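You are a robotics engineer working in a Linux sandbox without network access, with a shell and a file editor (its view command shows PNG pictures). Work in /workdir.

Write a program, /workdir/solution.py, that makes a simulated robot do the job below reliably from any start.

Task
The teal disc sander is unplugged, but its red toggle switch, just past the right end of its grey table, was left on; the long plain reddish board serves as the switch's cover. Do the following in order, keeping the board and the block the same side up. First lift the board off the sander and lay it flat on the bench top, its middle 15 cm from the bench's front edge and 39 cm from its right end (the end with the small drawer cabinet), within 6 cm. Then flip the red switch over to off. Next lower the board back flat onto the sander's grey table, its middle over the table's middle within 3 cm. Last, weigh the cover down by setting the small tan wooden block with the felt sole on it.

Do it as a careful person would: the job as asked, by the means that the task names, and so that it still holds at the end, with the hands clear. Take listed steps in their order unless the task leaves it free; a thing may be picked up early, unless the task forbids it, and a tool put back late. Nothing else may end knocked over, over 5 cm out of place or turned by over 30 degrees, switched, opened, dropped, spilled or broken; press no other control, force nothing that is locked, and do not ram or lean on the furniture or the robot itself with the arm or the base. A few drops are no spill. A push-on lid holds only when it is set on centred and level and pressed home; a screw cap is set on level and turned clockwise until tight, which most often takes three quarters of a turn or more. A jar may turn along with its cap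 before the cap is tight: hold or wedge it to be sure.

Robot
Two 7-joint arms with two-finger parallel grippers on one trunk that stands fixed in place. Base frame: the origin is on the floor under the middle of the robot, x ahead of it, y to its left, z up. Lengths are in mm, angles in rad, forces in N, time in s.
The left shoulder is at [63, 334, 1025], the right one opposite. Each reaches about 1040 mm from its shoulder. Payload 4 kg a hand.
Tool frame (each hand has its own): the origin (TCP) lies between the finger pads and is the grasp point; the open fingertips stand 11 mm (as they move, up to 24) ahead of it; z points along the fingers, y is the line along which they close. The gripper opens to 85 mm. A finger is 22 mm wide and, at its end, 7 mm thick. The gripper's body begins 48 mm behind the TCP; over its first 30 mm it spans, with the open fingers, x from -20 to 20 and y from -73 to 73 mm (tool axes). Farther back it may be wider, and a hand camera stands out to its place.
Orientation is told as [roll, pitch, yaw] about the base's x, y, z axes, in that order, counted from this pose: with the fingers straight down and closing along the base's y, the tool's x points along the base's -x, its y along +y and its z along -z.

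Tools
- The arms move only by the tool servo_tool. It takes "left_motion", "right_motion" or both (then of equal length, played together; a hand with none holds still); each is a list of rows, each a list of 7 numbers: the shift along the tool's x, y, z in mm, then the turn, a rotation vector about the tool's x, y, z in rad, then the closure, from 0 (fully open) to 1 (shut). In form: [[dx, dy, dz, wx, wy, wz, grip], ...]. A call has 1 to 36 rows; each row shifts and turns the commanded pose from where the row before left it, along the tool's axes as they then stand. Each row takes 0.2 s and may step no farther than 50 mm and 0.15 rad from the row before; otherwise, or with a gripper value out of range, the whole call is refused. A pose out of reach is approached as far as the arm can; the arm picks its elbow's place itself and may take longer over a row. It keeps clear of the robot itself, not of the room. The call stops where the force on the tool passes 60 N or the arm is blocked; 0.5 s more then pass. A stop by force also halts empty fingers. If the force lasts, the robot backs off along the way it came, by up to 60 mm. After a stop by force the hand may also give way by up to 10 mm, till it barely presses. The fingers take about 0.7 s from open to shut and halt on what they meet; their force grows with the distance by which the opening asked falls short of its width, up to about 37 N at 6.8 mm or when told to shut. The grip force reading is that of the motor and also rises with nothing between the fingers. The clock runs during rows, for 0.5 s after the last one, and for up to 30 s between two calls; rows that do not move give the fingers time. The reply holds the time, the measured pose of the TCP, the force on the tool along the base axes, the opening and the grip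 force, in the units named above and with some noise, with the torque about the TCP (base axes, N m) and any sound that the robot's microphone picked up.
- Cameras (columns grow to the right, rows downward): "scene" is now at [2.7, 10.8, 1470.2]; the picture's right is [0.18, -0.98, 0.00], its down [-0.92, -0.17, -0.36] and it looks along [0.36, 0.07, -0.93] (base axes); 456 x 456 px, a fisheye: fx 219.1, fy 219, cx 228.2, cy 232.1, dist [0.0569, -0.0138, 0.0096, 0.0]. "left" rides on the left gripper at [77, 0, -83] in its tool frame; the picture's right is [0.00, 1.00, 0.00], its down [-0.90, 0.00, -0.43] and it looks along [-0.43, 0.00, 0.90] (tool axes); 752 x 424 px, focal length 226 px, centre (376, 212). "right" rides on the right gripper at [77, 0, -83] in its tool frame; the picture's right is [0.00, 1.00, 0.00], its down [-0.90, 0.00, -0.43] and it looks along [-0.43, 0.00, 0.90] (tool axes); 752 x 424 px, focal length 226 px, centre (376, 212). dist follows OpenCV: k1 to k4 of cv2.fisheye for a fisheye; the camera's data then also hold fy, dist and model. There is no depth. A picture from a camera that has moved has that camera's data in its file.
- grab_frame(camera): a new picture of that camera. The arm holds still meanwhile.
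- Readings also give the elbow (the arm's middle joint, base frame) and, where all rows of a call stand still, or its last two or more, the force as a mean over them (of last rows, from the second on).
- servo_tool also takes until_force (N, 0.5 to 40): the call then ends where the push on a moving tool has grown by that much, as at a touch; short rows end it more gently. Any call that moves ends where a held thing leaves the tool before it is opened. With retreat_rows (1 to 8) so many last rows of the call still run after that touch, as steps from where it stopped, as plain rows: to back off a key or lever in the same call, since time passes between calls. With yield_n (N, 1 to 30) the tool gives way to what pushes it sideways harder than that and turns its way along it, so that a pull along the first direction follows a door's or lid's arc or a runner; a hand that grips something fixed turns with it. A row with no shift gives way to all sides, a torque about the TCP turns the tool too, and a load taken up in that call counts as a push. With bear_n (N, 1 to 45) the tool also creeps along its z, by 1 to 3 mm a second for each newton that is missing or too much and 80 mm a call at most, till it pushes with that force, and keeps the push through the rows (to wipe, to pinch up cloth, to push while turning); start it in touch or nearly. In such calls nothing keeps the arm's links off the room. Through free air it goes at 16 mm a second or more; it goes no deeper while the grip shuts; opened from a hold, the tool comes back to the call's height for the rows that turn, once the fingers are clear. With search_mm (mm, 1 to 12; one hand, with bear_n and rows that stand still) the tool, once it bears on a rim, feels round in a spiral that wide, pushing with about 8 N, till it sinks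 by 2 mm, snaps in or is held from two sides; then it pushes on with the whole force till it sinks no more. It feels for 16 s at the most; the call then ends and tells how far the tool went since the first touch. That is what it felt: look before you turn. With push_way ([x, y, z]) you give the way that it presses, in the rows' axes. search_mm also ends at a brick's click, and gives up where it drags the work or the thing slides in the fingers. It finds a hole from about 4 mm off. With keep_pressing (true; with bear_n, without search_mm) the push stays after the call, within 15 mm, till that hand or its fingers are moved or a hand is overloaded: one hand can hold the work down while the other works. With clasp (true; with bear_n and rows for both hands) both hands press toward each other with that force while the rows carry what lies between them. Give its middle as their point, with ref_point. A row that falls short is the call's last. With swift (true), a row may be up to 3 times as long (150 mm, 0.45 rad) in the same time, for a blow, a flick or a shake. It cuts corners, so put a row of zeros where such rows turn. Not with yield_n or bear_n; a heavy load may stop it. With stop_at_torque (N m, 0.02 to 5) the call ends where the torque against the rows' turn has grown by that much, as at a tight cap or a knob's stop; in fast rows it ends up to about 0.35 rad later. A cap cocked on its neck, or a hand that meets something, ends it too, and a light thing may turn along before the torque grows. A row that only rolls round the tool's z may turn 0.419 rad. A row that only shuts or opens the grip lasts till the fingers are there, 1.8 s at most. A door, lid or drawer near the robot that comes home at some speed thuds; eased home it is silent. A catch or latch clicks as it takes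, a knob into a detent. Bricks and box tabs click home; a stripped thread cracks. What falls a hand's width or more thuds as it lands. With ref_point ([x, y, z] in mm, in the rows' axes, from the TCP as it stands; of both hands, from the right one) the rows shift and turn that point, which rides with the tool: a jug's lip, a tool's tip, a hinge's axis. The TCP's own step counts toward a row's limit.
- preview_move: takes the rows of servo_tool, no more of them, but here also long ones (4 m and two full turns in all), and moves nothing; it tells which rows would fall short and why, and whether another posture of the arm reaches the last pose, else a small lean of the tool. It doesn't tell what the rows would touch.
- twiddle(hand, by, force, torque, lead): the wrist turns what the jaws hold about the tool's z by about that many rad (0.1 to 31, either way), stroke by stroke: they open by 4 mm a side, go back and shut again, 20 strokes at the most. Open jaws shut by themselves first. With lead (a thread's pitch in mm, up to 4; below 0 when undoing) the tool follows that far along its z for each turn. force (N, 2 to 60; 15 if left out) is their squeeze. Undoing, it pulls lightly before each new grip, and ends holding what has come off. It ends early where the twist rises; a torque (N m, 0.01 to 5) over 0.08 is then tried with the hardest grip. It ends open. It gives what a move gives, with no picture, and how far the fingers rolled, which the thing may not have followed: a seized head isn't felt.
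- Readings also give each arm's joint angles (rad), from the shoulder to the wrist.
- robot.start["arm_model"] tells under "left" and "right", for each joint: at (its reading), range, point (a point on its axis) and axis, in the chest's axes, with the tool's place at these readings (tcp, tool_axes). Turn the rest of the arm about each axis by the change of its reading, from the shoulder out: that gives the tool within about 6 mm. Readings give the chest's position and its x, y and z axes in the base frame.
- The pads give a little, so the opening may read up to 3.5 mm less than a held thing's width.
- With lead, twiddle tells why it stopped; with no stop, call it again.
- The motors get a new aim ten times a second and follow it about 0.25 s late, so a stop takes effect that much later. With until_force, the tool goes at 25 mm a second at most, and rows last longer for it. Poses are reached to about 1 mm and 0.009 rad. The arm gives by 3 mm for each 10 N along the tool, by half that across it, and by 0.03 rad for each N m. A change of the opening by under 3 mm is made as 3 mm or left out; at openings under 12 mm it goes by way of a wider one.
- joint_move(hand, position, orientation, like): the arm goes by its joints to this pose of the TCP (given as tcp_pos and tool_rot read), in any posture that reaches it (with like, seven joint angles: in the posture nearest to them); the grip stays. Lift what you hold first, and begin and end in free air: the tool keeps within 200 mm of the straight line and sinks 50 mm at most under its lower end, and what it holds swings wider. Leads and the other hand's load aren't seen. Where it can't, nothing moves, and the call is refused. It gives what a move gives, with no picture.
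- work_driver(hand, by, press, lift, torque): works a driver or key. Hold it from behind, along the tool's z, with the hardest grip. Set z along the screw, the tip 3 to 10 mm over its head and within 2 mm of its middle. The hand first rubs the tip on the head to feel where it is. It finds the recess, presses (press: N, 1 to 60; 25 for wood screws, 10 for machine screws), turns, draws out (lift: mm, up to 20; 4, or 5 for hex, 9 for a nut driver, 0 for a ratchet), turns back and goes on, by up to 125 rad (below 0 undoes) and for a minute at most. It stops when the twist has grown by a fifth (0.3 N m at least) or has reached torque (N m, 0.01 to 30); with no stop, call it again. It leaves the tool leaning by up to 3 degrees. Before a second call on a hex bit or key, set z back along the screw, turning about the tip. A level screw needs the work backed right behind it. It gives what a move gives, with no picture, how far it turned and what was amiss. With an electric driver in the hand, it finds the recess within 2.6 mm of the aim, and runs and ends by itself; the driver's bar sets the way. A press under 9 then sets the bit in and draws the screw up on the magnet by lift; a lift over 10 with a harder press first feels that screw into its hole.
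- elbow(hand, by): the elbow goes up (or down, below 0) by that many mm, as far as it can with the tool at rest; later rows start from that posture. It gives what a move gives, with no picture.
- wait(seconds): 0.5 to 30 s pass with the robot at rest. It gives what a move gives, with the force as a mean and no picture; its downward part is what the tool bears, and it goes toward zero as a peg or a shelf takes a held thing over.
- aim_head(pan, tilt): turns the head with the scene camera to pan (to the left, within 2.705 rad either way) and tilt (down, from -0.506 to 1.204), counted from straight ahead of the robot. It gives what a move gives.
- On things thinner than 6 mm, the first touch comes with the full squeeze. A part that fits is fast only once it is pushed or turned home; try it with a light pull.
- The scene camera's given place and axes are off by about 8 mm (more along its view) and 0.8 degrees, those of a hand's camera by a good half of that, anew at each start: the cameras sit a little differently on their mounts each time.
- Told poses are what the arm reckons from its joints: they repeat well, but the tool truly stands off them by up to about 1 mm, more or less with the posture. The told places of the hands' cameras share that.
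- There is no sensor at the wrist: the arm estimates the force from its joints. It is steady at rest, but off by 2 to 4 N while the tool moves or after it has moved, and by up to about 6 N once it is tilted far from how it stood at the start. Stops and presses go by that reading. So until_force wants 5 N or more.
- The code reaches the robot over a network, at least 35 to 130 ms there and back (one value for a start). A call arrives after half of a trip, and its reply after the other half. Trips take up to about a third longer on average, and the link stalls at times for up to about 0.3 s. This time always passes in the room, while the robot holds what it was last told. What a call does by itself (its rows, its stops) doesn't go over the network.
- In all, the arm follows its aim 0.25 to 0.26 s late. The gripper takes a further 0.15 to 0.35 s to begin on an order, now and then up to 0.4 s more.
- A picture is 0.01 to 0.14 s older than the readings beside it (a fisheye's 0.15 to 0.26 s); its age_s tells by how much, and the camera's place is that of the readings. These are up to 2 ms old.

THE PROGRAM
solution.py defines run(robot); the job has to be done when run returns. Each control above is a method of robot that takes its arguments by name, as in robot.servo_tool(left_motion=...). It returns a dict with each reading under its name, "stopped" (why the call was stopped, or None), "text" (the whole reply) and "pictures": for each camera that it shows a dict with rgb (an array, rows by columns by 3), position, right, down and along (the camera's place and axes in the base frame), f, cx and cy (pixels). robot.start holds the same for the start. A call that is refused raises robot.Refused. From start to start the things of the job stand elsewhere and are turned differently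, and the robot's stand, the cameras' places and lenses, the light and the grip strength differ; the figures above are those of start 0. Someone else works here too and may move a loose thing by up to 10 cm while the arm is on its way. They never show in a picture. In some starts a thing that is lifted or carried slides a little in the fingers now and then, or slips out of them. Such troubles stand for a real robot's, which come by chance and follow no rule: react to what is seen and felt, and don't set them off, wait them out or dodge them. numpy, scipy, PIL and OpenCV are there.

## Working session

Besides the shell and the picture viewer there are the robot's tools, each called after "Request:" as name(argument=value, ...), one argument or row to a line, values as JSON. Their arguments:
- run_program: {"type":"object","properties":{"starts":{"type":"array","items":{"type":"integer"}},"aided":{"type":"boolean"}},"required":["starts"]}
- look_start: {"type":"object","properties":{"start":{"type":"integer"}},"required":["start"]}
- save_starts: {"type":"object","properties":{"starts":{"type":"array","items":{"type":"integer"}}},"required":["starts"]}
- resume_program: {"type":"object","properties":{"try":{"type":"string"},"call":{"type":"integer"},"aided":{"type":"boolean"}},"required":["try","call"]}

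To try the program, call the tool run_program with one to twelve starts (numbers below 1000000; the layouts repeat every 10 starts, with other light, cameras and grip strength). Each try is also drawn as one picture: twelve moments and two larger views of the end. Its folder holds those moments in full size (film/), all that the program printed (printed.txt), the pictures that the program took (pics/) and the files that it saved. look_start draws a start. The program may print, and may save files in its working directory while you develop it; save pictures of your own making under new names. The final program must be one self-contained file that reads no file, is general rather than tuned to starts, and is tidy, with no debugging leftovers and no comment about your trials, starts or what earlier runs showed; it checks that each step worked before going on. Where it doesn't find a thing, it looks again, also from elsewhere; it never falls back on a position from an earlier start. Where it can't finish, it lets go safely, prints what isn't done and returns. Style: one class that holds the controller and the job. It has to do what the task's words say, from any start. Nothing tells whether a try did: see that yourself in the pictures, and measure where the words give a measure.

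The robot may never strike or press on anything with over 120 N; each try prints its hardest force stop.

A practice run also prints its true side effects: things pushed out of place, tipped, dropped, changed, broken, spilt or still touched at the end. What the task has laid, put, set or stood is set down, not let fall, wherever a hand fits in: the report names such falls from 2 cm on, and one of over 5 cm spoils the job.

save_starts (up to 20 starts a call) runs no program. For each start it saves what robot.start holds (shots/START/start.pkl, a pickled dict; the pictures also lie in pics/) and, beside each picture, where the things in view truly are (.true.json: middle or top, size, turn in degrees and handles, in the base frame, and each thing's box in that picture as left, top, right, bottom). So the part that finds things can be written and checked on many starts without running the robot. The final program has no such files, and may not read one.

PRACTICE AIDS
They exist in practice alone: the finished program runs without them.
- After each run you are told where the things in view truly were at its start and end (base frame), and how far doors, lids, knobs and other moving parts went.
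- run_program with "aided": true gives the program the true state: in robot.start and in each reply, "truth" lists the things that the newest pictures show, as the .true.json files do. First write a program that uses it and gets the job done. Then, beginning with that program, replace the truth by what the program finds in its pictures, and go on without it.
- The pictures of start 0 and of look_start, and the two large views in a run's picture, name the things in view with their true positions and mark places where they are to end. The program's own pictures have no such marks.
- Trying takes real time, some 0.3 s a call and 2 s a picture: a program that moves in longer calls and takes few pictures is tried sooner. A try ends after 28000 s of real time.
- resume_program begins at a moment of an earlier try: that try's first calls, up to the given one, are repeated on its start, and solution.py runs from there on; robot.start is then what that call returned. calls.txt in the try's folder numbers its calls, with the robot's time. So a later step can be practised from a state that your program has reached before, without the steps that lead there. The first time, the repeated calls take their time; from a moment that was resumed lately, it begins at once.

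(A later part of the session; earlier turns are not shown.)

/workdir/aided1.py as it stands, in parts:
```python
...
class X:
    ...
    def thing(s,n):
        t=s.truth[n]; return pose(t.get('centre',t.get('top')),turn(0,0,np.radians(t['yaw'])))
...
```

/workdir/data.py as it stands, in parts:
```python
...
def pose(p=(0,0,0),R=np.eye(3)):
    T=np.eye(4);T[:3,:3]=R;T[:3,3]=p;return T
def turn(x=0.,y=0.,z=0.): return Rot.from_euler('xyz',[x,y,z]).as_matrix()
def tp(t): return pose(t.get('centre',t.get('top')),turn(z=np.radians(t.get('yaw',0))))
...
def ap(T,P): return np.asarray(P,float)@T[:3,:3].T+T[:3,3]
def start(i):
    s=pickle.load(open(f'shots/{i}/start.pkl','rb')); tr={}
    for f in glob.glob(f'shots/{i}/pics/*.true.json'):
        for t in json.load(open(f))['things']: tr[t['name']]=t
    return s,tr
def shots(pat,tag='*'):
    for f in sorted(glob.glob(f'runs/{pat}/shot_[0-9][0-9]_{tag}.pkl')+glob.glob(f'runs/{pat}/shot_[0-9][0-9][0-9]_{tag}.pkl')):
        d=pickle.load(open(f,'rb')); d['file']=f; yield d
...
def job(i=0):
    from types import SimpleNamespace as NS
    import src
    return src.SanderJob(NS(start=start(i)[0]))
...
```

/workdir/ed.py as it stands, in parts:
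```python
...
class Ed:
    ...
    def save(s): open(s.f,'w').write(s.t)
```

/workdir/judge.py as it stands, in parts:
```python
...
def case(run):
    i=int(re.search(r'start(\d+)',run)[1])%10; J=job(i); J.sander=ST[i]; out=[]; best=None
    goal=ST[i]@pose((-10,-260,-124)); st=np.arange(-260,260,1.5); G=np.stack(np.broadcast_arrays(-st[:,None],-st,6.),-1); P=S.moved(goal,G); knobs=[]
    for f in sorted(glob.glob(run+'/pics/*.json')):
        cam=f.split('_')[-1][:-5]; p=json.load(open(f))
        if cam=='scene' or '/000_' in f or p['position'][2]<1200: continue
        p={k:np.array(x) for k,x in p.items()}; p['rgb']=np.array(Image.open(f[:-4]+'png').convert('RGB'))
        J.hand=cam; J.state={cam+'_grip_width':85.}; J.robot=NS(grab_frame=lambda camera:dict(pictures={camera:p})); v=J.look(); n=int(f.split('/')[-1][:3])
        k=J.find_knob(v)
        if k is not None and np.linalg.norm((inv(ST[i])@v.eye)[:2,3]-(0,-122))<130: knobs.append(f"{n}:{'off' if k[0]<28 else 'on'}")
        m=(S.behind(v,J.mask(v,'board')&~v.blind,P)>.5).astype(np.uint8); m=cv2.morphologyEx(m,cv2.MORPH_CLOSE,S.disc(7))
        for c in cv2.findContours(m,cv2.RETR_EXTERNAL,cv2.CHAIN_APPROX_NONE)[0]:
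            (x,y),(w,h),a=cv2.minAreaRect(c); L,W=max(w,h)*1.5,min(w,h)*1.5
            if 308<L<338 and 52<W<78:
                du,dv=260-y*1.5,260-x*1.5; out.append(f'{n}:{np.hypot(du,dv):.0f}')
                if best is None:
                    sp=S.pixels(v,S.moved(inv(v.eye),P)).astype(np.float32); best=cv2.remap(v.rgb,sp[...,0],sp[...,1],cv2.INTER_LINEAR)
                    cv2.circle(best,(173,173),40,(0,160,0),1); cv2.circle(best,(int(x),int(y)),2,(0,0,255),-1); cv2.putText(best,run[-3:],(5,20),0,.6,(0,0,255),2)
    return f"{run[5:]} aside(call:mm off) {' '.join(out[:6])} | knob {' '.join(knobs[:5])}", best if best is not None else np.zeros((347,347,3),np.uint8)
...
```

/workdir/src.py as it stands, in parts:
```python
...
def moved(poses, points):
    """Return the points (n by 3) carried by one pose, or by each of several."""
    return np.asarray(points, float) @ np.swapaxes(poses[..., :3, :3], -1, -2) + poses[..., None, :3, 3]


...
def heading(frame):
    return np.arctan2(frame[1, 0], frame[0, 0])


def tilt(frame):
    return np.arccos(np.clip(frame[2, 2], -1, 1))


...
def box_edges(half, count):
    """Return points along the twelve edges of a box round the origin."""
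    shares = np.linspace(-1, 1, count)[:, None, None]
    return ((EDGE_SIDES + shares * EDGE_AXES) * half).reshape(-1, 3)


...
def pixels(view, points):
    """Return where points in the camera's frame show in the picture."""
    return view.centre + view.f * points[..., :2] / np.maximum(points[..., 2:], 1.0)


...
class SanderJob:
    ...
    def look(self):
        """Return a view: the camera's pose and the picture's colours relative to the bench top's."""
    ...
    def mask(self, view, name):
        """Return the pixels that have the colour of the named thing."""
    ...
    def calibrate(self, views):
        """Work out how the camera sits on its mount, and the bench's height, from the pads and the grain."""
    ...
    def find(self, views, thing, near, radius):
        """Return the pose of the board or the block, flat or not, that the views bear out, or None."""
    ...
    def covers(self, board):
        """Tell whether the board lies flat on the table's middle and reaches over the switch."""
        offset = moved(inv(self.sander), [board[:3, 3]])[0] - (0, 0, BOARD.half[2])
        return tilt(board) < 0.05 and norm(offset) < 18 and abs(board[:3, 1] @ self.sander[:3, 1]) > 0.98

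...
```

View /workdir/v.png

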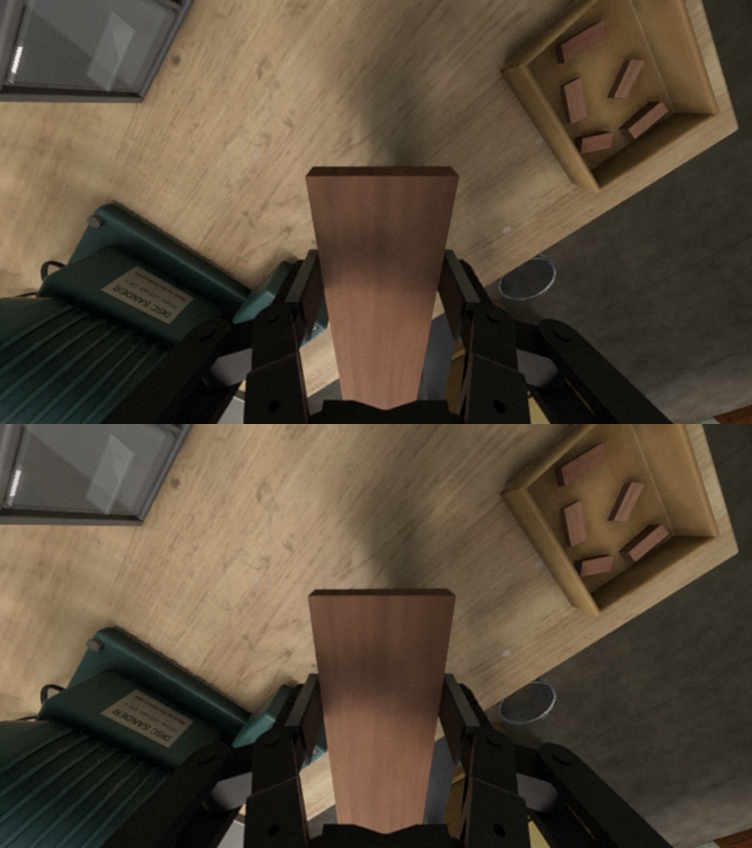

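```bash
cd /workdir && cat > solution.py <<'EOF'
import numpy as np, time
def tr(r): return [(t['centre'],t['yaw'],t['tilt'],t['foot_top_z']) for t in r.get('truth') or [] if 'mahog' in t['name']]
def run(robot):
    print({k:v for k,v in robot.start.items() if k in('clock','text')}, tr(robot.start))
    for k in range(8):
        r=robot.grab_frame(camera='right'); print(k,tr(r))
        time.sleep(0.1)
    s=robot.wait(seconds=0.5); print(s['clock'],s['right_tcp_pos'],s['right_tool_rot'],s['right_grip_width'],s['right_grip_force'],s['right_moment'])
    r=robot.grab_frame(camera='right'); print(tr(r))
EOF
```

```text
(no output)
```

Request:
resume_program(
  try="014_start101",
  call=85,
  aided=true,
)

```text
start 101: the program ran to its end; ended at 201 s after 10 calls; force stops 0; side effects: stock is still touched; picture: runs/019_start101/film.png
truly, at the start (base frame, mm): plain mahogany board middle [326.0, -544.0, 1016.0], turned -45.0 degrees; side bench top top [472.0, -571.0, 880.0], turned -135.0 degrees; sander table top [311.0, -523.0, 1010.0], turned -45.0 degrees; felt polishing block middle [655.0, -279.0, 894.0], turned 134.0 degrees; sanding disc middle [357.0, -569.0, 1015.0], turned to 0.0 degrees (shut 0.0, open 360.0); wax tin middle [489.0, -331.0, 895.0], turned -135.0 degrees; oil pot middle [680.0, -182.0, 910.0], turned -45.0 degrees; mixing cup middle [772.0, -91.0, 910.0], turned -45.0 degrees
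truly, at the end (base frame, mm): plain mahogany board middle [120.0, -704.0, 1043.0], turned 1.0 degrees; sander table top [311.0, -523.0, 1010.0], turned -45.0 degrees; felt polishing block middle [655.0, -279.0, 894.0], turned 134.0 degrees; wood offcut middle [-69.0, -893.0, 889.0], turned -60.0 degrees; wood offcut middle [-56.0, -940.0, 889.0], turned -149.0 degrees; wood offcut middle [-101.0, -855.0, 891.0], turned -167.0 degrees; offcut tray middle [-88.0, -902.0, 897.0], turned -45.0 degrees; wood offcut middle [-110.0, -911.0, 889.0], turned -94.0 degrees; middle second small parts cabinet drawer middle [311.0, -1048.0, 1017.0], slid to 0.0 (shut 0.0, open 125.0); top second small parts cabinet drawer middle [311.0, -1048.0, 1114.0], slid to 0.0 (shut 0.0, open 125.0); middle left small parts cabinet drawer middle [380.0, -980.0, 1017.0], slid to 0.0 (shut 0.0, open 125.0); top left small parts cabinet drawer middle [380.0, -980.0, 1114.0], slid to 0.0 (shut 0.0, open 125.0); wood offcut middle [-141.0, -877.0, 891.0], turned -127.0 degrees; top third small parts cabinet drawer middle [242.0, -1117.0, 1114.0], slid to 0.0 (shut 0.0, open 125.0); bottom left small parts cabinet drawer middle [380.0, -980.0, 920.0], slid to 0.0 (shut 0.0, open 125.0); sanding disc middle [357.0, -569.0, 1015.0], turned to 0.0 degrees (shut 0.0, open 360.0)
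truly, parts that move: sanding disc turns from 0 (shut) to 360 (open) degrees: 0 at the start, 0 to 0 on the way, 0 at the end; middle second small parts cabinet drawer slides from 0 (shut) to 125 (open) mm: 0 at the start, 0 to 0 on the way, 0 at the end; top second small parts cabinet drawer slides from 0 (shut) to 125 (open) mm: 0 at the start, 0 to 0 on the way, 0 at the end; middle left small parts cabinet drawer slides from 0 (shut) to 125 (open) mm: 0 at the start, 0 to 0 on the way, 0 at the end; top left small parts cabinet drawer slides from 0 (shut) to 125 (open) mm: 0 at the start, 0 to 0 on the way, 0 at the end; bottom second small parts cabinet drawer slides from 0 (shut) to 125 (open) mm: 0 at the start, 0 to 0 on the way, 0 at the end; bottom left small parts cabinet drawer slides from 0 (shut) to 125 (open) mm: 0 at the start, 0 to 0 on the way, 0 at the end; right side bench drawer slides from 0 (shut) to 385 (open) mm: 0 at the start, 0 to 0 on the way, 0 at the end
{'text': "clock: 198.3\nleft_tcp_pos: [263.6, 524.9, 1236.9]\nleft_tool_rot: [0.005, 0.745, -2.538]\nleft_wrist_force: [1.1, -1.2, 0.1]\nleft_moment: [0.33, 0.05, -0.15]\nleft_grip_width: 85.1\nleft_grip_force: 0.1\nleft_joint angles: [-1.175, -0.553, 0.01, 1.862, -0.408, 1.208, 0.606]\nleft_elbow: [-29.9, 128.0, 1383.1]\nright_tcp_pos: [121.7, -811.2, 1057.8]\nright_tool_rot: [-0.002, 0.0, 1.579]\nright_wrist_force: [0.3, 1.6, -4.5]\nright_moment: [-0.41, -0.02, -0.1]\nright_grip_width: 60.0\nright_grip_force: 46.1\nright_joint angles: [-1.447, 0.424, 0.0, 1.276, -0.002, 1.442, -0.115]\nright_elbow: [75.9, -503.0, 1408.1]\nright joints allow a turn about the tool's z of: [3.665, -4.014]\nchest position: [-0.1, -0.1, 1024.9]\nchest axes: [[1.0, 0.0, 0.0], [0.0, 1.0, 0.0001], [0.0, -0.0001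, 1.0]]\nhead pan, tilt: [-0.988, 1.176]", 'clock': 198.3} [([120.0, -704.0, 1043.0], 1.0, 0, [1036.0, 1050.0])]
0 [([120.0, -704.0, 1043.0], 1.0, 0, [1036.0, 1050.0])]
1 [([120.0, -704.0, 1043.0], 1.0, 0, [1036.0, 1050.0])]
2 [([120.0, -704.0, 1043.0], 1.0, 0, [1036.0, 1050.0])]
3 [([120.0, -704.0, 1043.0], 1.0, 0, [1035.0, 1050.0])]
4 [([120.0, -704.0, 1043.0], 1.0, 0, [1035.0, 1050.0])]
5 [([120.0, -704.0, 1043.0], 1.0, 0, [1035.0, 1050.0])]
6 [([120.0, -704.0, 1042.0], 1.0, 0, [1035.0, 1050.0])]
7 [([120.0, -704.0, 1042.0], 1.0, 0, [1035.0, 1050.0])]
200.7 [121.7, -811.2, 1057.3] [-0.002, -0.002, 1.579] 60.0 46.5 [-0.44, -0.02, -0.07]
[([120.0, -704.0, 1043.0], 1.0, 0, [1035.0, 1050.0])]
```

```bash
cd /workdir && for r in 016 017 018 019; do echo $r $(ls runs/${r}_start101/pics | grep png | tail -12 | tr '\n' ' '); done; python - <<'EOF'
import glob,numpy as np,cv2
from PIL import Image
ims=[]
for r in ('014','016','017','018','019'):
    row=[]
    for n in ('104','108'):
        f=glob.glob(f'/workdir/runs/{r}_start101/pics/{n}_right.png')
        im=np.array(Image.open(f[0]).convert('RGB'))[100:,226:526] if f else np.zeros((324,300,3),np.uint8)
        im=im.copy(); cv2.putText(im,r+' '+n,(5,20),0,.6,(0,0,255),2); row.append(im)
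    ims.append(np.vstack(row))
Image.fromarray(np.hstack(ims)).save('/workdir/v.png')
EOF
```

```text
016 111_right.png 114_scene.png
017 109_right.png
018 110_right.png 112_right.png 115_right.png 118_right.png
019 110_right.png 111_right.png 112_right.png 113_right.png 114_right.png 115_right.png 116_right.png 117_right.png 119_right.png
```

View /workdir/v.png

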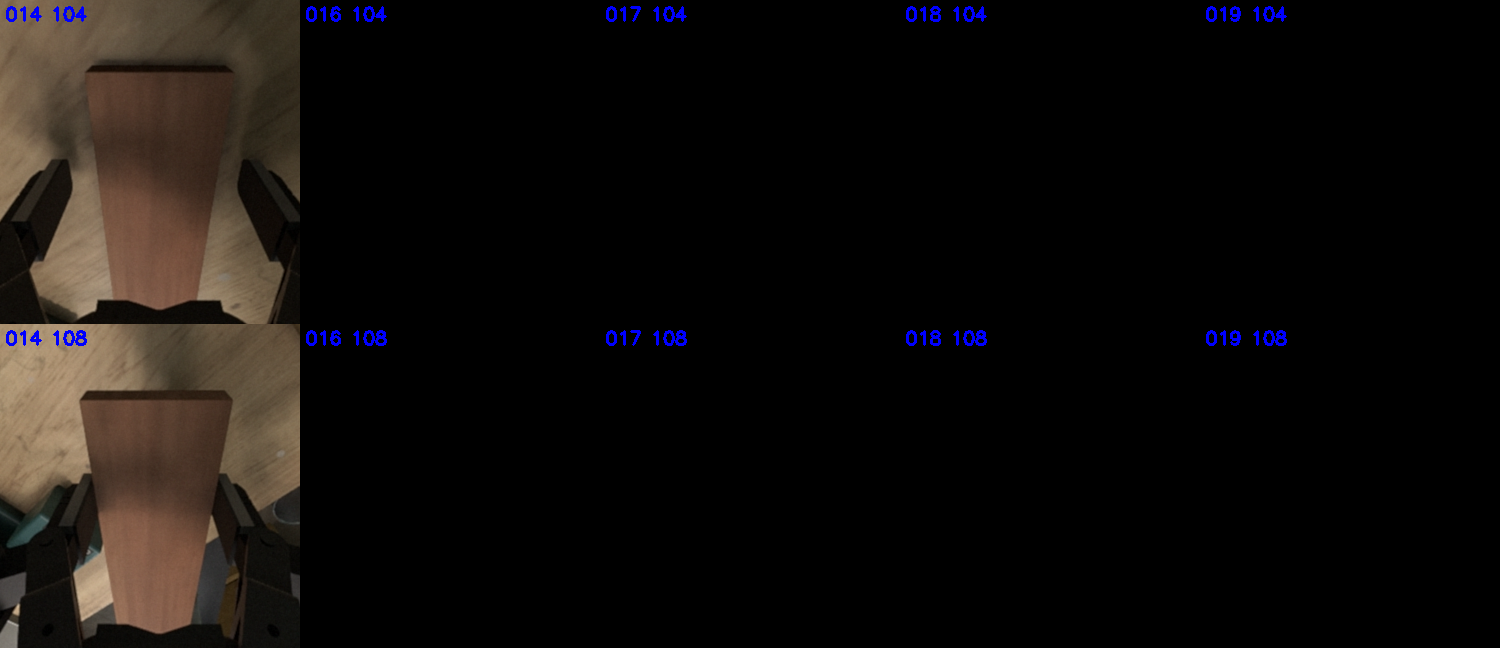

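```bash
cd /workdir && cat > solution.py <<'EOF'
import numpy as np, time
def run(robot):
    for k in range(3):
        r=robot.grab_frame(camera='right')
        s=robot.wait(seconds=0.5); print(s['clock'],s['right_tcp_pos'],s['right_tool_rot'],s['right_grip_width'],s['right_grip_force'],s['right_moment'])
EOF
```

```text
(no output)
```

Request:
resume_program(
  try="014_start101",
  call=85,
  aided=false,
)

```text
start 101: the program ran to its end; ended at 202 s after 6 calls; force stops 0; side effects: stock is still touched; picture: runs/020_start101/film.png
truly, at the start (base frame, mm): plain mahogany board middle [326.0, -544.0, 1016.0], turned -45.0 degrees; side bench top top [472.0, -571.0, 880.0], turned -135.0 degrees; sander table top [311.0, -523.0, 1010.0], turned -45.0 degrees; felt polishing block middle [655.0, -279.0, 894.0], turned 134.0 degrees; sanding disc middle [357.0, -569.0, 1015.0], turned to 0.0 degrees (shut 0.0, open 360.0); wax tin middle [489.0, -331.0, 895.0], turned -135.0 degrees; oil pot middle [680.0, -182.0, 910.0], turned -45.0 degrees; mixing cup middle [772.0, -91.0, 910.0], turned -45.0 degrees
truly, at the end (base frame, mm): plain mahogany board middle [120.0, -704.0, 1043.0], turned 1.0 degrees; sander table top [311.0, -523.0, 1010.0], turned -45.0 degrees; felt polishing block middle [655.0, -279.0, 894.0], turned 134.0 degrees; wood offcut middle [-69.0, -893.0, 889.0], turned -60.0 degrees; wood offcut middle [-56.0, -940.0, 889.0], turned -149.0 degrees; wood offcut middle [-101.0, -855.0, 891.0], turned -167.0 degrees; offcut tray middle [-88.0, -902.0, 897.0], turned -45.0 degrees; wood offcut middle [-110.0, -911.0, 889.0], turned -94.0 degrees; middle second small parts cabinet drawer middle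 [311.0, -1048.0, 1017.0], slid to 0.0 (shut 0.0, open 125.0); top second small parts cabinet drawer middle [311.0, -1048.0, 1114.0], slid to 0.0 (shut 0.0, open 125.0); middle left small parts cabinet drawer middle [380.0, -980.0, 1017.0], slid to 0.0 (shut 0.0, open 125.0); top left small parts cabinet drawer middle [380.0, -980.0, 1114.0], slid to 0.0 (shut 0.0, open 125.0); wood offcut middle [-141.0, -877.0, 891.0], turned -127.0 degrees; top third small parts cabinet drawer middle [242.0, -1117.0, 1114.0], slid to 0.0 (shut 0.0, open 125.0); bottom left small parts cabinet drawer middle [380.0, -980.0, 920.0], slid to 0.0 (shut 0.0, open 125.0); sanding disc middle [357.0, -569.0, 1015.0], turned to 0.0 degrees (shut 0.0, open 360.0)
truly, parts that move: sanding disc turns from 0 (shut) to 360 (open) degrees: 0 at the start, 0 to 0 on the way, 0 at the end; middle second small parts cabinet drawer slides from 0 (shut) to 125 (open) mm: 0 at the start, 0 to 0 on the way, 0 at the end; top second small parts cabinet drawer slides from 0 (shut) to 125 (open) mm: 0 at the start, 0 to 0 on the way, 0 at the end; middle left small parts cabinet drawer slides from 0 (shut) to 125 (open) mm: 0 at the start, 0 to 0 on the way, 0 at the end; top left small parts cabinet drawer slides from 0 (shut) to 125 (open) mm: 0 at the start, 0 to 0 on the way, 0 at the end; bottom second small parts cabinet drawer slides from 0 (shut) to 125 (open) mm: 0 at the start, 0 to 0 on the way, 0 at the end; bottom left small parts cabinet drawer slides from 0 (shut) to 125 (open) mm: 0 at the start, 0 to 0 on the way, 0 at the end; right side bench drawer slides from 0 (shut) to 385 (open) mm: 0 at the start, 0 to 0 on the way, 0 at the end
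199.5 [121.7, -811.0, 1057.3] [-0.002, -0.002, 1.579] 60.0 45.7 [-0.41, -0.03, -0.1]
200.6 [121.7, -811.0, 1057.4] [-0.002, -0.002, 1.579] 60.0 46.3 [-0.39, 0.01, -0.09]
201.7 [121.7, -811.0, 1057.3] [-0.002, -0.002, 1.579] 60.0 46.4 [-0.44, 0.0, -0.07]
```

```bash
cd /workdir && ls runs/020_start101/pics | grep png; python - <<'EOF'
import glob,numpy as np,cv2
from PIL import Image
ims=[]
for r,n in (('014','108'),('017','109'),('018','110'),('018','112'),('019','110')):
    f=glob.glob(f'/workdir/runs/{r}_start101/pics/{n}_right.png')
    im=np.array(Image.open(f[0]).convert('RGB'))[100:,226:526] if f else np.zeros((324,300,3),np.uint8)
    im=im.copy(); cv2.putText(im,r+' '+n,(5,20),0,.6,(0,0,255),2); ims.append(im)
a=np.hstack(ims)
b=np.hstack([np.array(Image.open('/workdir/runs/016_start101/pics/111_right.png').convert('RGB')),np.array(Image.open('/workdir/runs/016_start101/pics/114_scene.png').convert('RGB'))[:424]])
b=np.pad(b,((0,0),(0,1500-b.shape[1]),(0,0)))
Image.fromarray(np.vstack([a,b])).save('/workdir/v.png')
EOF
```

```text
110_right.png
112_right.png
114_right.png
```

View /workdir/v.png

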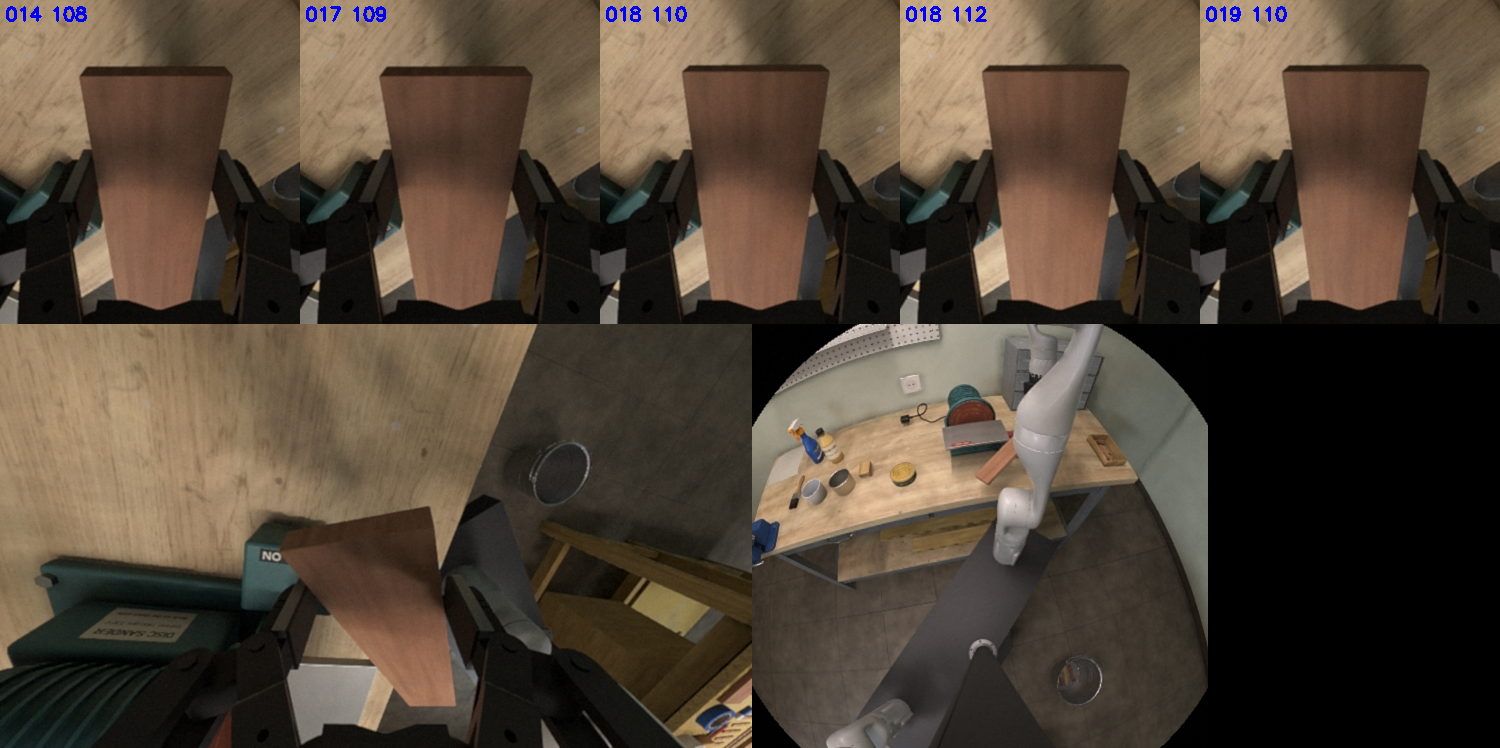

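```bash
cd /workdir && export OMP_NUM_THREADS=1; python - <<'EOF'
from data import *
import re,collections
R=collections.defaultdict(list)
for d in shots('0*','hold_as_seen*'):
    t=[t for k,t in d['truth'].items() if 'mahog' in k]
    if not t: continue
    t=t[0]; h=d['cam']; rot=d['state'][h+'_tool_rot']; p=np.array(d['state'][h+'_tcp_pos'])
    T=pose(p,turn(*rot)@np.diag([-1,1,-1.]))
    c=ap(np.linalg.inv(T),[t['centre']])[0]
    R[d['file'].split('/')[1]].append(f"{d['file'].split('shot_')[1][:3]}:{c[0]:.0f},{c[2]:.0f}/t{t['tilt']}")
for k,v in R.items():
    if any(int(x.split('/t')[1])>=3 for x in v): print(k,' '.join(v))
print(len(R))
EOF
```

```text
012_start51 011:-107,14/t0 012:-107,14/t0 013:-107,14/t2 014:-106,14/t3 023:117,14/t0 024:117,15/t0 025:117,13/t1
012_start52 015:-116,14/t0 016:-117,20/t3 017:-116,20/t0 018:-116,29/t5 031:-107,15/t0 032:-107,15/t0
012_start55 012:108,-14/t0 019:56,15/t0 020:55,15/t0 021:55,16/t0 022:55,15/t0 031:112,-5/t5 032:112,-5/t1 033:112,-6/t1 034:112,-5/t1
013_start4 012:107,15/t0 017:-1,14/t5 018:-1,13/t5 019:0,14/t5 020:-0,14/t5
013_start6 012:117,17/t0 017:-55,16/t179 018:-56,15/t180
013_start9 012:-107,39/t0 019:108,14/t0 026:55,15/t1 031:-55,15/t180 040:53,16/t180 041:53,15/t180 042:53,16/t180
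19
```

```bash
cd /workdir && cat t16.py; cat t2.py | head -40; cat runs/014_start105/printed.txt runs/014_start102/printed.txt runs/014_start107/printed.txt | cut -c1-200; cat exp_drop.py
```

```text
from data import *
import src as S, time, sys
from types import SimpleNamespace as NS
from multiprocessing import Pool
import os
ST={i:start(i) for i in range(10)}
def setup(i):
    s,tr=ST[i]; J=S.SanderJob(NS(start=s))
    J.sander=tp(tr['sander table']); J.corner=J.sander@pose((-160,-650,-130)); return J,tr
def solve(J,thing,F,goals):
    L=lambda T:(np.linalg.inv(J.sander)@T)[:2,3].round().astype(int).tolist()
    out=f'{L(F)} y{np.degrees(S.heading(np.linalg.inv(J.sander)@F)):.0f}:'; J.hand=J.nearest_hand(F[:3,3])
    for n in range(4):
        p=J.plan(thing,F,goals)
        if p: return n,p.cost,out+f' {p.hand[0]}DONE c{p.cost:.1f}'
        p=J.plan(thing,F,J.stopovers(thing,F,goals))
        if not p: return -1,0,out+' STUCK'
        F=p.end; J.hand=p.hand; out+=f' {p.hand[0]}{L(F)}c{p.cost:.1f}'
    return -1,0,out+' LOOP'
def block(k):
    rng=np.random.default_rng(k); i=k%10; J,tr=setup(i)
    J.seen['board']=b=J.sander@pose((-2,0,6))
    while True:
        F=J.sander@pose((rng.uniform(-135,240),rng.uniform(150,540),-116),turn(z=rng.uniform(0,6.28)))
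        if J.gap(S.moved(S.raised(F,3)[None],S.box_edges(S.BLOCK.half,5)),[])[0]>8: break
    goals=[(abs(y)/80,b@pose((0,y,20),turn(z=yaw))) for y in (0,40,-40) for yaw in np.arange(16)*np.pi/8]
    return (i,)+solve(J,S.BLOCK,F,goals)
def board(k):
    rng=np.random.default_rng(k); i=k%10; J,tr=setup(i)
    while True:
        F=J.sander@pose((rng.uniform(-130,100),rng.uniform(-370,-170),-124),turn(z=rng.uniform(0,3.14)))
        if J.gap(S.moved(S.raised(F,3)[None],S.box_edges(S.BOARD.half,17)),J.obstacles(S.BOARD))[0]>3: break
    return (i,)+solve(J,S.BOARD,F,[(0.,J.sander@pose((-2,0,6),turn(z=y))) for y in (0,np.pi)])
def first(k):
    rng=np.random.default_rng(k); i=k%10; J,tr=setup(i)
    while True:
        F=J.sander@pose((rng.uniform(-50,28),rng.uniform(-95,95),6),turn(z=rng.uniform(-.3,.3)*(k%3==0)))
        if J.gap(S.moved(S.raised(F,3)[None],S.box_edges(S.BOARD.half,17)),J.obstacles(S.BOARD))[0]>-.5: break
    place=J.corner@pose((*S.ASIDE,6))
    return (i,)+solve(J,S.BOARD,F,[(np.linalg.norm(d)/60,place@pose(d,R=turn(z=y))) for d in ((0,0,0),(-22,-10,0)) for y in np.arange(24)*np.pi/12])
if __name__=='__main__':
    t=time.time()
    with Pool(os.cpu_count()) as P: R=P.map(globals()[sys.argv[1]],range(int(sys.argv[2]),int(sys.argv[3])),1)
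    for r in R:
        if r[1] or r[2]>4: print(r[0],r[3])
    print(len(R),'stuck',sum(r[1]<0 for r in R),'regrip',sum(r[1]>0 for r in R),f'{time.time()-t:.0f}s')
from data import *
import solution as S, time, sys
from types import SimpleNamespace as NS
for i in range(10):
    s,tr=start(i); J=S.Dev(NS(start=s))
    import glob,json
    if 'sander table' not in tr or 'plain mahogany board' not in tr: print(i,'missing',list(tr)); continue
    J.sander=tp(tr['sander table']); J.corner=J.sander@pose((-160,-650,-130)); J.hand=J.nearest_hand(J.sander@[0,-120,0,1]@np.eye(4)[:,:3])
    B=tp(tr['plain mahogany board']); print(i,J.hand,round(np.degrees(S.heading(J.sander))),J.loc(B))
    T=np.array([S.aimed(B[:3,3],1300,S.heading(J.sander),.4)]); assert np.abs(J.forward(J.hand,J.joints(J.hand,T))-T).max()<1e-6
    place=J.corner@pose((*S.ASIDE,6)); p=J.plan(S.BOARD,B,[(np.linalg.norm(d)/60,place@pose(d,R=turn(z=y))) for d in ((0,0,0),(-22,-10,0)) for y in np.arange(24)*np.pi/12])
    if p: q=J.plan(S.BOARD,p.end,[(0.,J.sander@pose((-2,0,6),turn(z=y))) for y in (0,np.pi)])
    if 'felt polishing block' in tr:
        J.seen['board']=b=J.sander@pose((-2,0,6)); L=tp(tr['felt polishing block']); J.hand=J.nearest_hand(L[:3,3]); print('   block',J.loc(L))
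        J.plan(S.BLOCK,L,[(abs(y)/80,b@pose((0,y,20),turn(z=yaw))) for y in (0,40,-40) for yaw in np.arange(16)*np.pi/8])
Trying again: there is no way to move the block
The job is done.
Trying again: the right arm was stopped: stopped in row 6 (right hand): the held thing left the tool; the commanded pose is now the measured one
The job is done.
Trying again: the board has slipped
Trying again: the right arm was stopped: stopped in row 1 (right hand): the held thing left the tool; the commanded pose is now the measured one
Trying again: the board is not where it was
Trying again: the right arm was stopped: stopped in row 4 (right hand): the held thing left the tool; the commanded pose is now the measured one
The job is done.

class Drop(Dev):
    dropped = False
    def lead(s, tool):
        if not s.dropped and norm(tool[:2, 3] - s.tool()[:2, 3]) > 60:
            rng = np.random.default_rng(int(s.state['clock'] * 1000))
            P = along([s.tool(), tool], 25, 0.08); mid = moved(inv(s.sander), (P @ inv(s.held))[:, :3, 3])[:, 1]
            if mid.min() < s.dropv:
                k = max(1, int(np.argmax(mid < s.dropv))); P = P[:k + 3]; steps = inv(P[:-1]) @ P[1:]
                rows = np.c_[steps[:, :3, 3], Rotation.from_matrix(steps[:, :3, :3]).as_rotvec(), np.ones(len(steps))]
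                rows[max(k - 2, 0):, 6] = 0.15
                s.dropped = True; s.opening[s.hand] = 72.0; s.log('DROP at', round(s.dropv))
                s.state = s.robot.servo_tool(**{s.hand + '_motion': rows.tolist()}); s.state = s.robot.wait(seconds=1)
                raise RuntimeError('dropped')
        Dev.lead(s, tool)
    def carry(s, thing, plan, trail):
        s.held = plan.grip.pose; Dev.carry(s, thing, plan, trail)
    def run(s):
        s.dropv = np.random.default_rng(int(abs(s.state['pictures']['left']['position'][0]) * 100 + s.state['pictures']['left']['rgb'].sum())).uniform(-215, -95)
        ok = s.attempt(s.find_sander) and s.attempt(s.survey) and s.attempt(s.lay_board_aside)
        print('The result', ok)
def run(robot):
    import io, contextlib
    buf = io.StringIO()
    try:
        with contextlib.redirect_stdout(buf): Drop(robot).run()
    finally:
        open('log.txt', 'w').write(buf.getvalue())
        print('\n'.join(l[:80] for l in buf.getvalue().split('\n') if l[:3] in ('Try', 'Not', 'The')))
```

```bash
cd /workdir && export OMP_NUM_THREADS=1 OPENBLAS_NUM_THREADS=1; cat > p2.py <<'EOF'
from data import *
import src as S, sys
from PIL import Image
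from types import SimpleNamespace as NS
np.set_printoptions(precision=0,suppress=True)
inv=np.linalg.inv
run=sys.argv[1]; i=int(run[-1]); s,tr=start(i); J=job(i); J.sander=tp(tr['sander table']); J.corner=J.sander@pose((-160,-650,-130))
V=[]
for f in sorted(glob.glob(run+'/pics/*.json')):
    cam=f.split('_')[-1][:-5]
    if cam=='scene' or '/000_' in f: continue
    p={k:np.array(x) for k,x in json.load(open(f)).items()}; p['rgb']=np.array(Image.open(f[:-4]+'png').convert('RGB'))
    J.hand=cam; J.state={cam+'_grip_width':85.}; J.robot=NS(grab_frame=lambda camera:dict(pictures={camera:p})); v=J.look(); v.n=f.split('/')[-1][:-5]; V.append(v)
ims=[]
for v in V[-int(sys.argv[2]):]:
    im=cv2.resize(v.rgb,None,fx=.5,fy=.5,interpolation=cv2.INTER_AREA); cv2.putText(im,v.n,(5,20),0,.6,(0,0,255),2); ims.append(im)
ims+=[ims[0]*0]*(-len(ims)%4)
Image.fromarray(np.vstack([np.hstack(ims[k:k+4]) for k in range(0,len(ims),4)])).save('v.png')
EOF
python p2.py runs/014_start105 24
```

```text
(no output)
```

View /workdir/v.png

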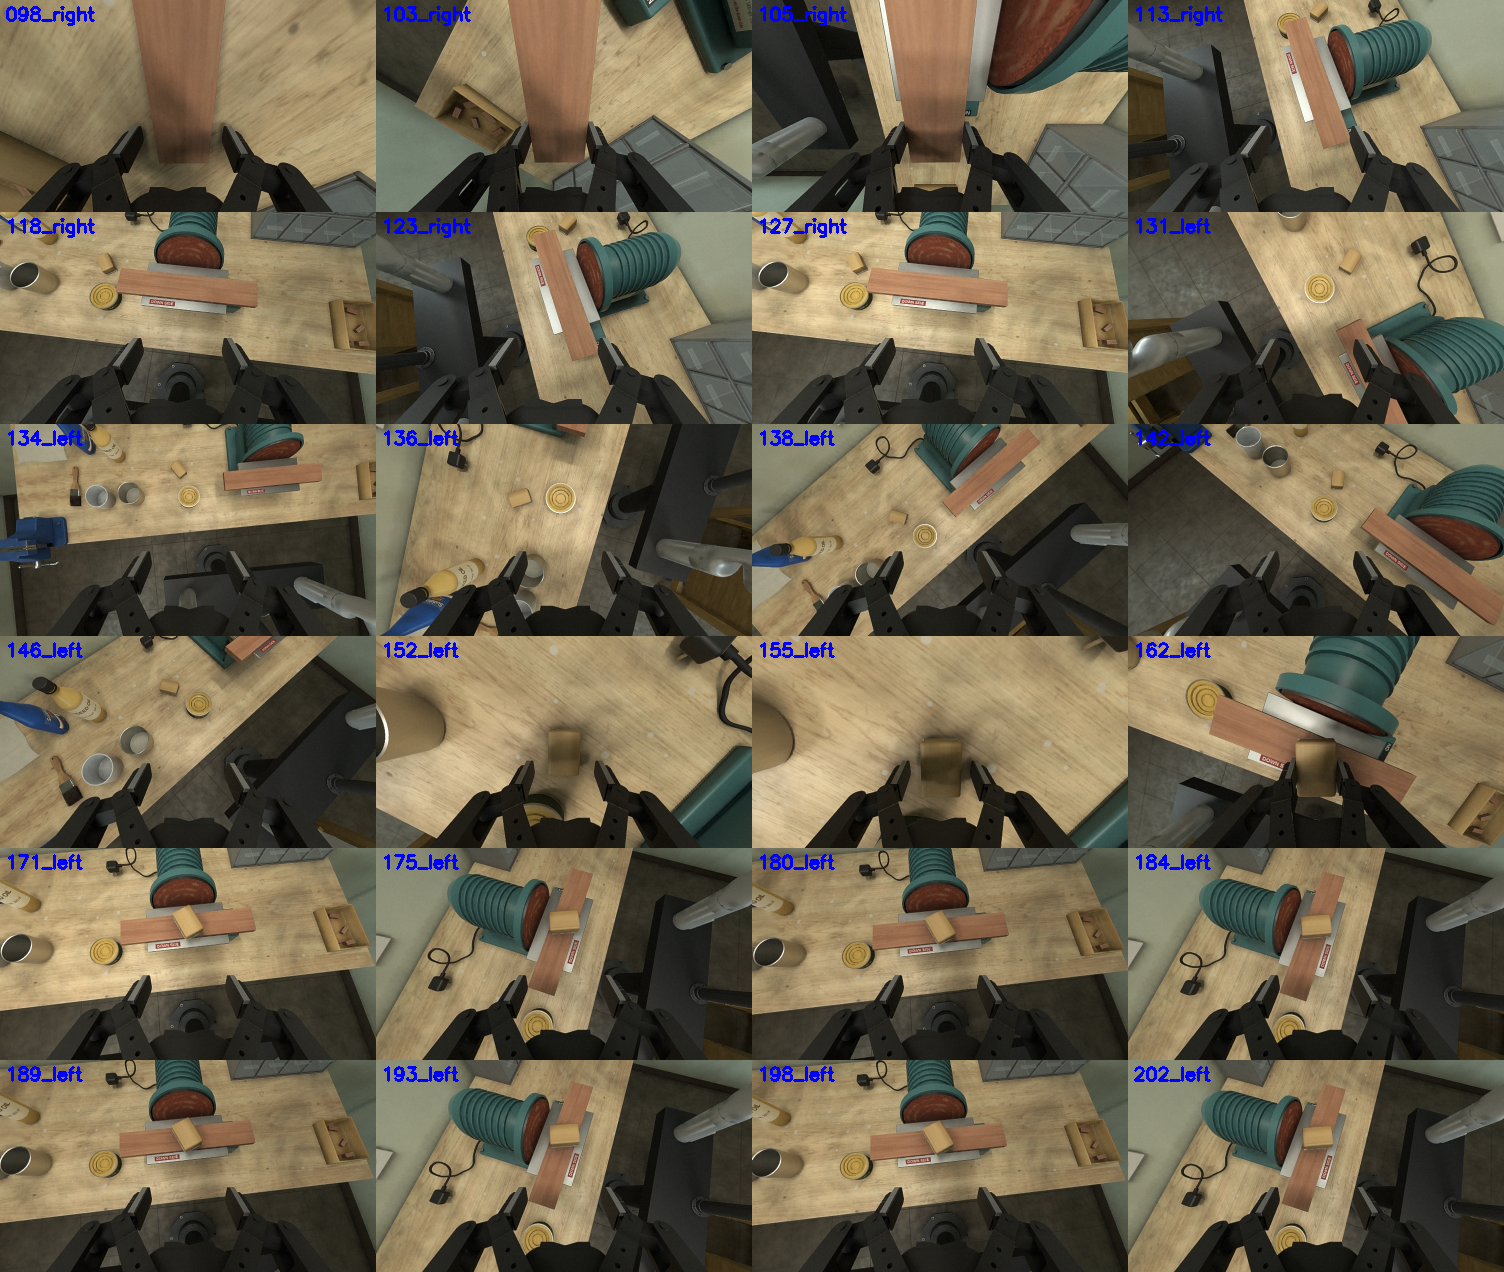

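```bash
cd /workdir && export OMP_NUM_THREADS=1 OPENBLAS_NUM_THREADS=1; cat > p3.py <<'EOF'
from data import *
import src as S, sys
from PIL import Image
from types import SimpleNamespace as NS
np.set_printoptions(precision=1,suppress=True)
inv=np.linalg.inv
run='runs/014_start105'; i=5; s,tr=start(i); J=job(i); J.sander=tp(tr['sander table']); J.corner=J.sander@pose((-160,-650,-130))
def V(n,cam='left'):
    f=f'{run}/pics/{n:03d}_{cam}.json'
    p={k:np.array(x) for k,x in json.load(open(f)).items()}; p['rgb']=np.array(Image.open(f[:-4]+'png').convert('RGB'))
    J.hand=cam; J.state={cam+'_grip_width':85.}; J.robot=NS(grab_frame=lambda camera:dict(pictures={camera:p})); return J.look()
def loc(T):
    if T is None: return None
    D=inv(J.sander)@T; return D[:3,3],round(np.degrees(S.heading(D)),1),round(np.degrees(S.tilt(D)),1)
J.mount_error['right']=np.eye(4)
print(J.calibrate([V(n) for n in (131,134,136,138)]))
bf=J.best_fit
def best_fit(views,thing,*a):
    r=bf(views,thing,*a); print('   ',thing.name,round(r[0],2),loc(r[1])); return r
J.best_fit=best_fit
for th,ns,near in ((S.BOARD,(171,175),(-2,0,6)),(S.BLOCK,(180,184),(-2,0,26)),(S.BOARD,(189,193),(-2,0,6)),(S.BLOCK,(198,202),(-2,0,26))):
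    vs=[V(n) for n in ns]; F=J.find(vs,th,ap(J.sander,[near])[0],400); print(th.name,loc(F))
    if th is S.BLOCK and ns[0]==180:
        ims=[]
        for v in vs:
            im=v.rgb.copy(); im[~J.mask(v,'block')]//=2
            for q in S.pixels(v,S.moved(inv(v.eye)@F,S.box_edges(th.half,9))): cv2.circle(im,tuple(q.round().astype(int)),0,(0,255,0))
            ims.append(cv2.resize(np.hstack([v.rgb[80:240,270:490],im[80:240,270:490]]),None,fx=3,fy=3))
        Image.fromarray(np.vstack(ims)).save('v.png')
EOF
python p3.py
```

```text
True
    board 0.84 (array([-3.6, -4.4,  6. ]), np.float64(-0.0), np.float64(0.0))
    board 0.87 (array([-2.8, -4.2,  4.1]), np.float64(-0.1), np.float64(6.5))
    board 0.87 (array([-2.8, -4.2,  4.1]), np.float64(-0.1), np.float64(6.5))
board (array([-3.6, -4.4,  6. ]), np.float64(-0.0), np.float64(0.0))
    block 0.93 (array([-4.3, -3.7, 26. ]), np.float64(22.5), np.float64(0.0))
block (array([-4.3, -3.7, 26. ]), np.float64(22.5), np.float64(0.0))
    board 0.83 (array([-3.6, -4.2,  6. ]), np.float64(-0.0), np.float64(0.0))
    board 0.85 (array([-2.7, -3.8,  3.8]), np.float64(-0.1), np.float64(6.4))
    board 0.85 (array([-2.7, -3.8,  3.8]), np.float64(-0.1), np.float64(6.4))
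board (array([-3.6, -4.2,  6. ]), np.float64(-0.0), np.float64(0.0))
    block 0.98 (array([-4.5, -3.5, 26. ]), np.float64(22.5), np.float64(0.0))
block (array([-4.5, -3.5, 26. ]), np.float64(22.5), np.float64(0.0))
```

View /workdir/v.png

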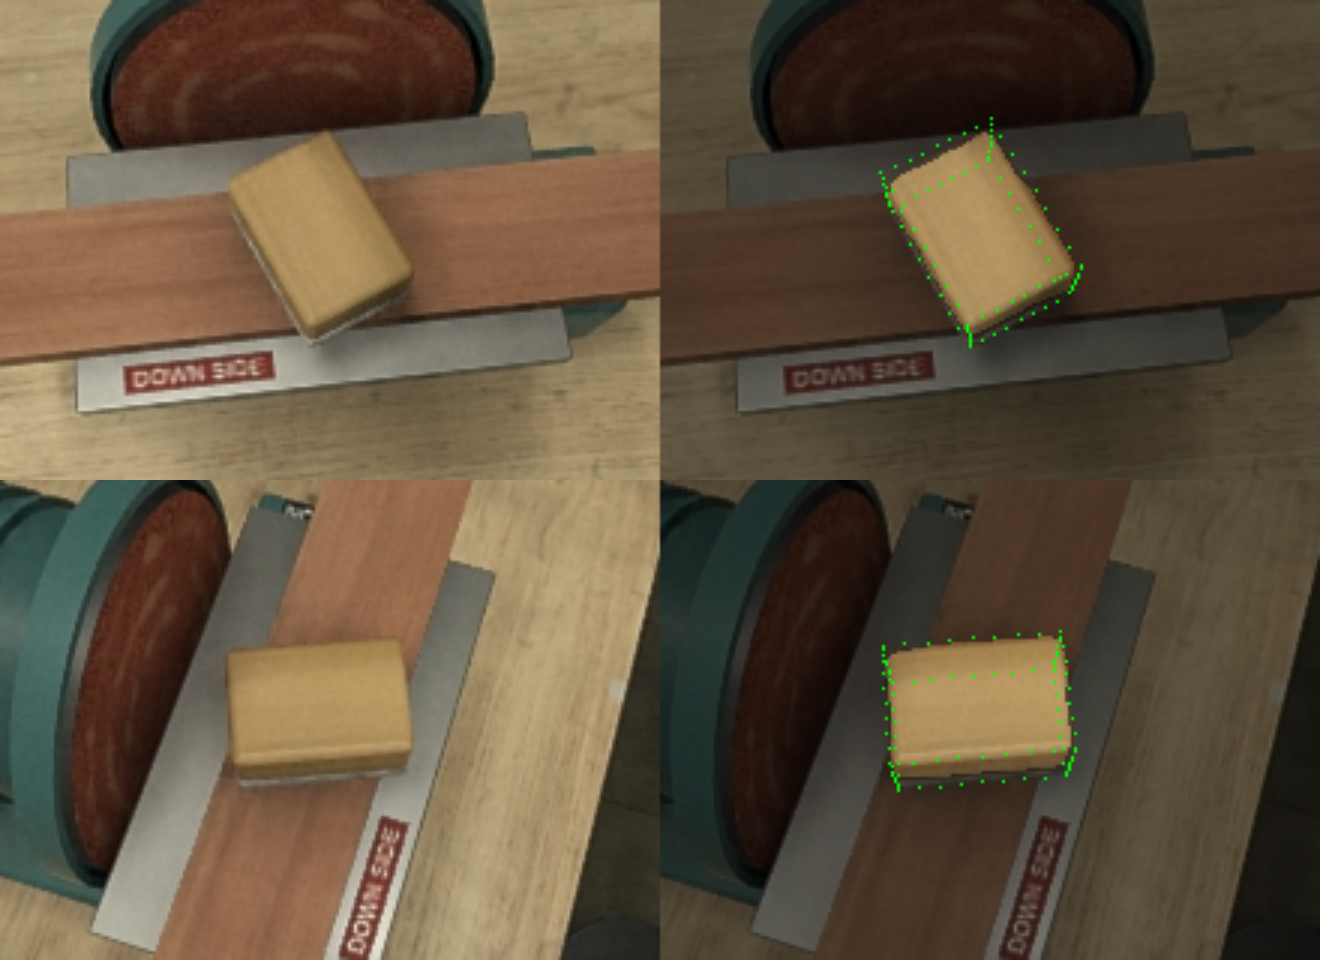

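```bash
cd /workdir && export OMP_NUM_THREADS=1 OPENBLAS_NUM_THREADS=1; sed -i '/^bf=J.best_fit/,$d' p3.py; cat >> p3.py <<'EOF'
bf=J.best_fit; LOG=[]
def best_fit(views,thing,*a):
    r=bf(views,thing,*a); LOG.append((round(r[0],2),loc(r[1]))); return r
J.best_fit=best_fit
rng=np.random.default_rng(0); h0=J.bench_height; print(h0,J.mount_error['left'][:3,3])
for k in range(24):
    J.bench_height=880+rng.uniform(-2,2); J.mount_error.pop('left',None); J.bench_tint={}
    ok=J.calibrate([V(n) for n in (131,134,136,138)]) if k%6==0 else J.mount_error.update(left=E)
    E=J.mount_error['left']
    vs=[V(n) for n in (171,175)]; LOG.clear(); F=J.find(vs,S.BOARD,ap(J.sander,[(rng.uniform(-6,3),rng.uniform(-6,3),6)])[0],400); print(J.covers(F),loc(F), '' if J.covers(F) else LOG)
EOF
python p3.py 2>&1 | sed 's/np.float64//g; s/array//g'
```

```text
True
880.0 [ -1.2  -2.1 -11.3]
True (([-3.7, -4.4,  6.5]), (-0.0), (0.0)) 
True (([-3.2, -4.5,  4.1]), (0.0), (0.0)) 
True (([-3.7, -4.4,  6.4]), (-0.0), (0.0)) 
True (([-3.8, -5. ,  7.7]), (-0.0), (0.0)) 
True (([-3.8, -4.7,  7.4]), (-0.0), (0.0)) 
True (([-3.3, -4.4,  4.7]), (0.0), (0.0)) 
True (([-3.4, -4.4,  5.2]), (0.0), (0.0)) 
True (([-3.3, -4.4,  4.5]), (0.0), (0.0)) 
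True (([-3.7, -4.4,  6.5]), (-0.0), (0.0)) 
True (([-3.8, -5.2,  7.9]), (-0.0), (0.0)) 
True (([-3.7, -4.4,  6.8]), (-0.0), (0.0)) 
True (([-3.7, -4.4,  6.9]), (-0.0), (0.0)) 
True (([-3.6, -4.4,  5.9]), (-0.0), (0.0)) 
True (([-3.5, -4.4,  5.4]), (0.0), (0.0)) 
True (([-3.7, -4.4,  6.4]), (-0.0), (0.0)) 
True (([-3.8, -4.8,  7.6]), (-0.0), (0.0)) 
True (([-3.3, -4.5,  4.3]), (0.0), (0.0)) 
True (([-3.4, -4.4,  5. ]), (0.0), (0.0)) 
True (([-3.5, -4.4,  5.3]), (0.0), (0.0)) 
True (([-3.7, -4.5,  7.2]), (-0.0), (0.0)) 
True (([-3.5, -4.4,  5.6]), (0.0), (0.0)) 
True (([-3.6, -4.4,  6.3]), (-0.0), (0.0)) 
True (([-3.4, -4.4,  4.8]), (0.0), (0.0)) 
True (([-3.3, -4.5,  4.4]), (0.0), (0.0)) 
```

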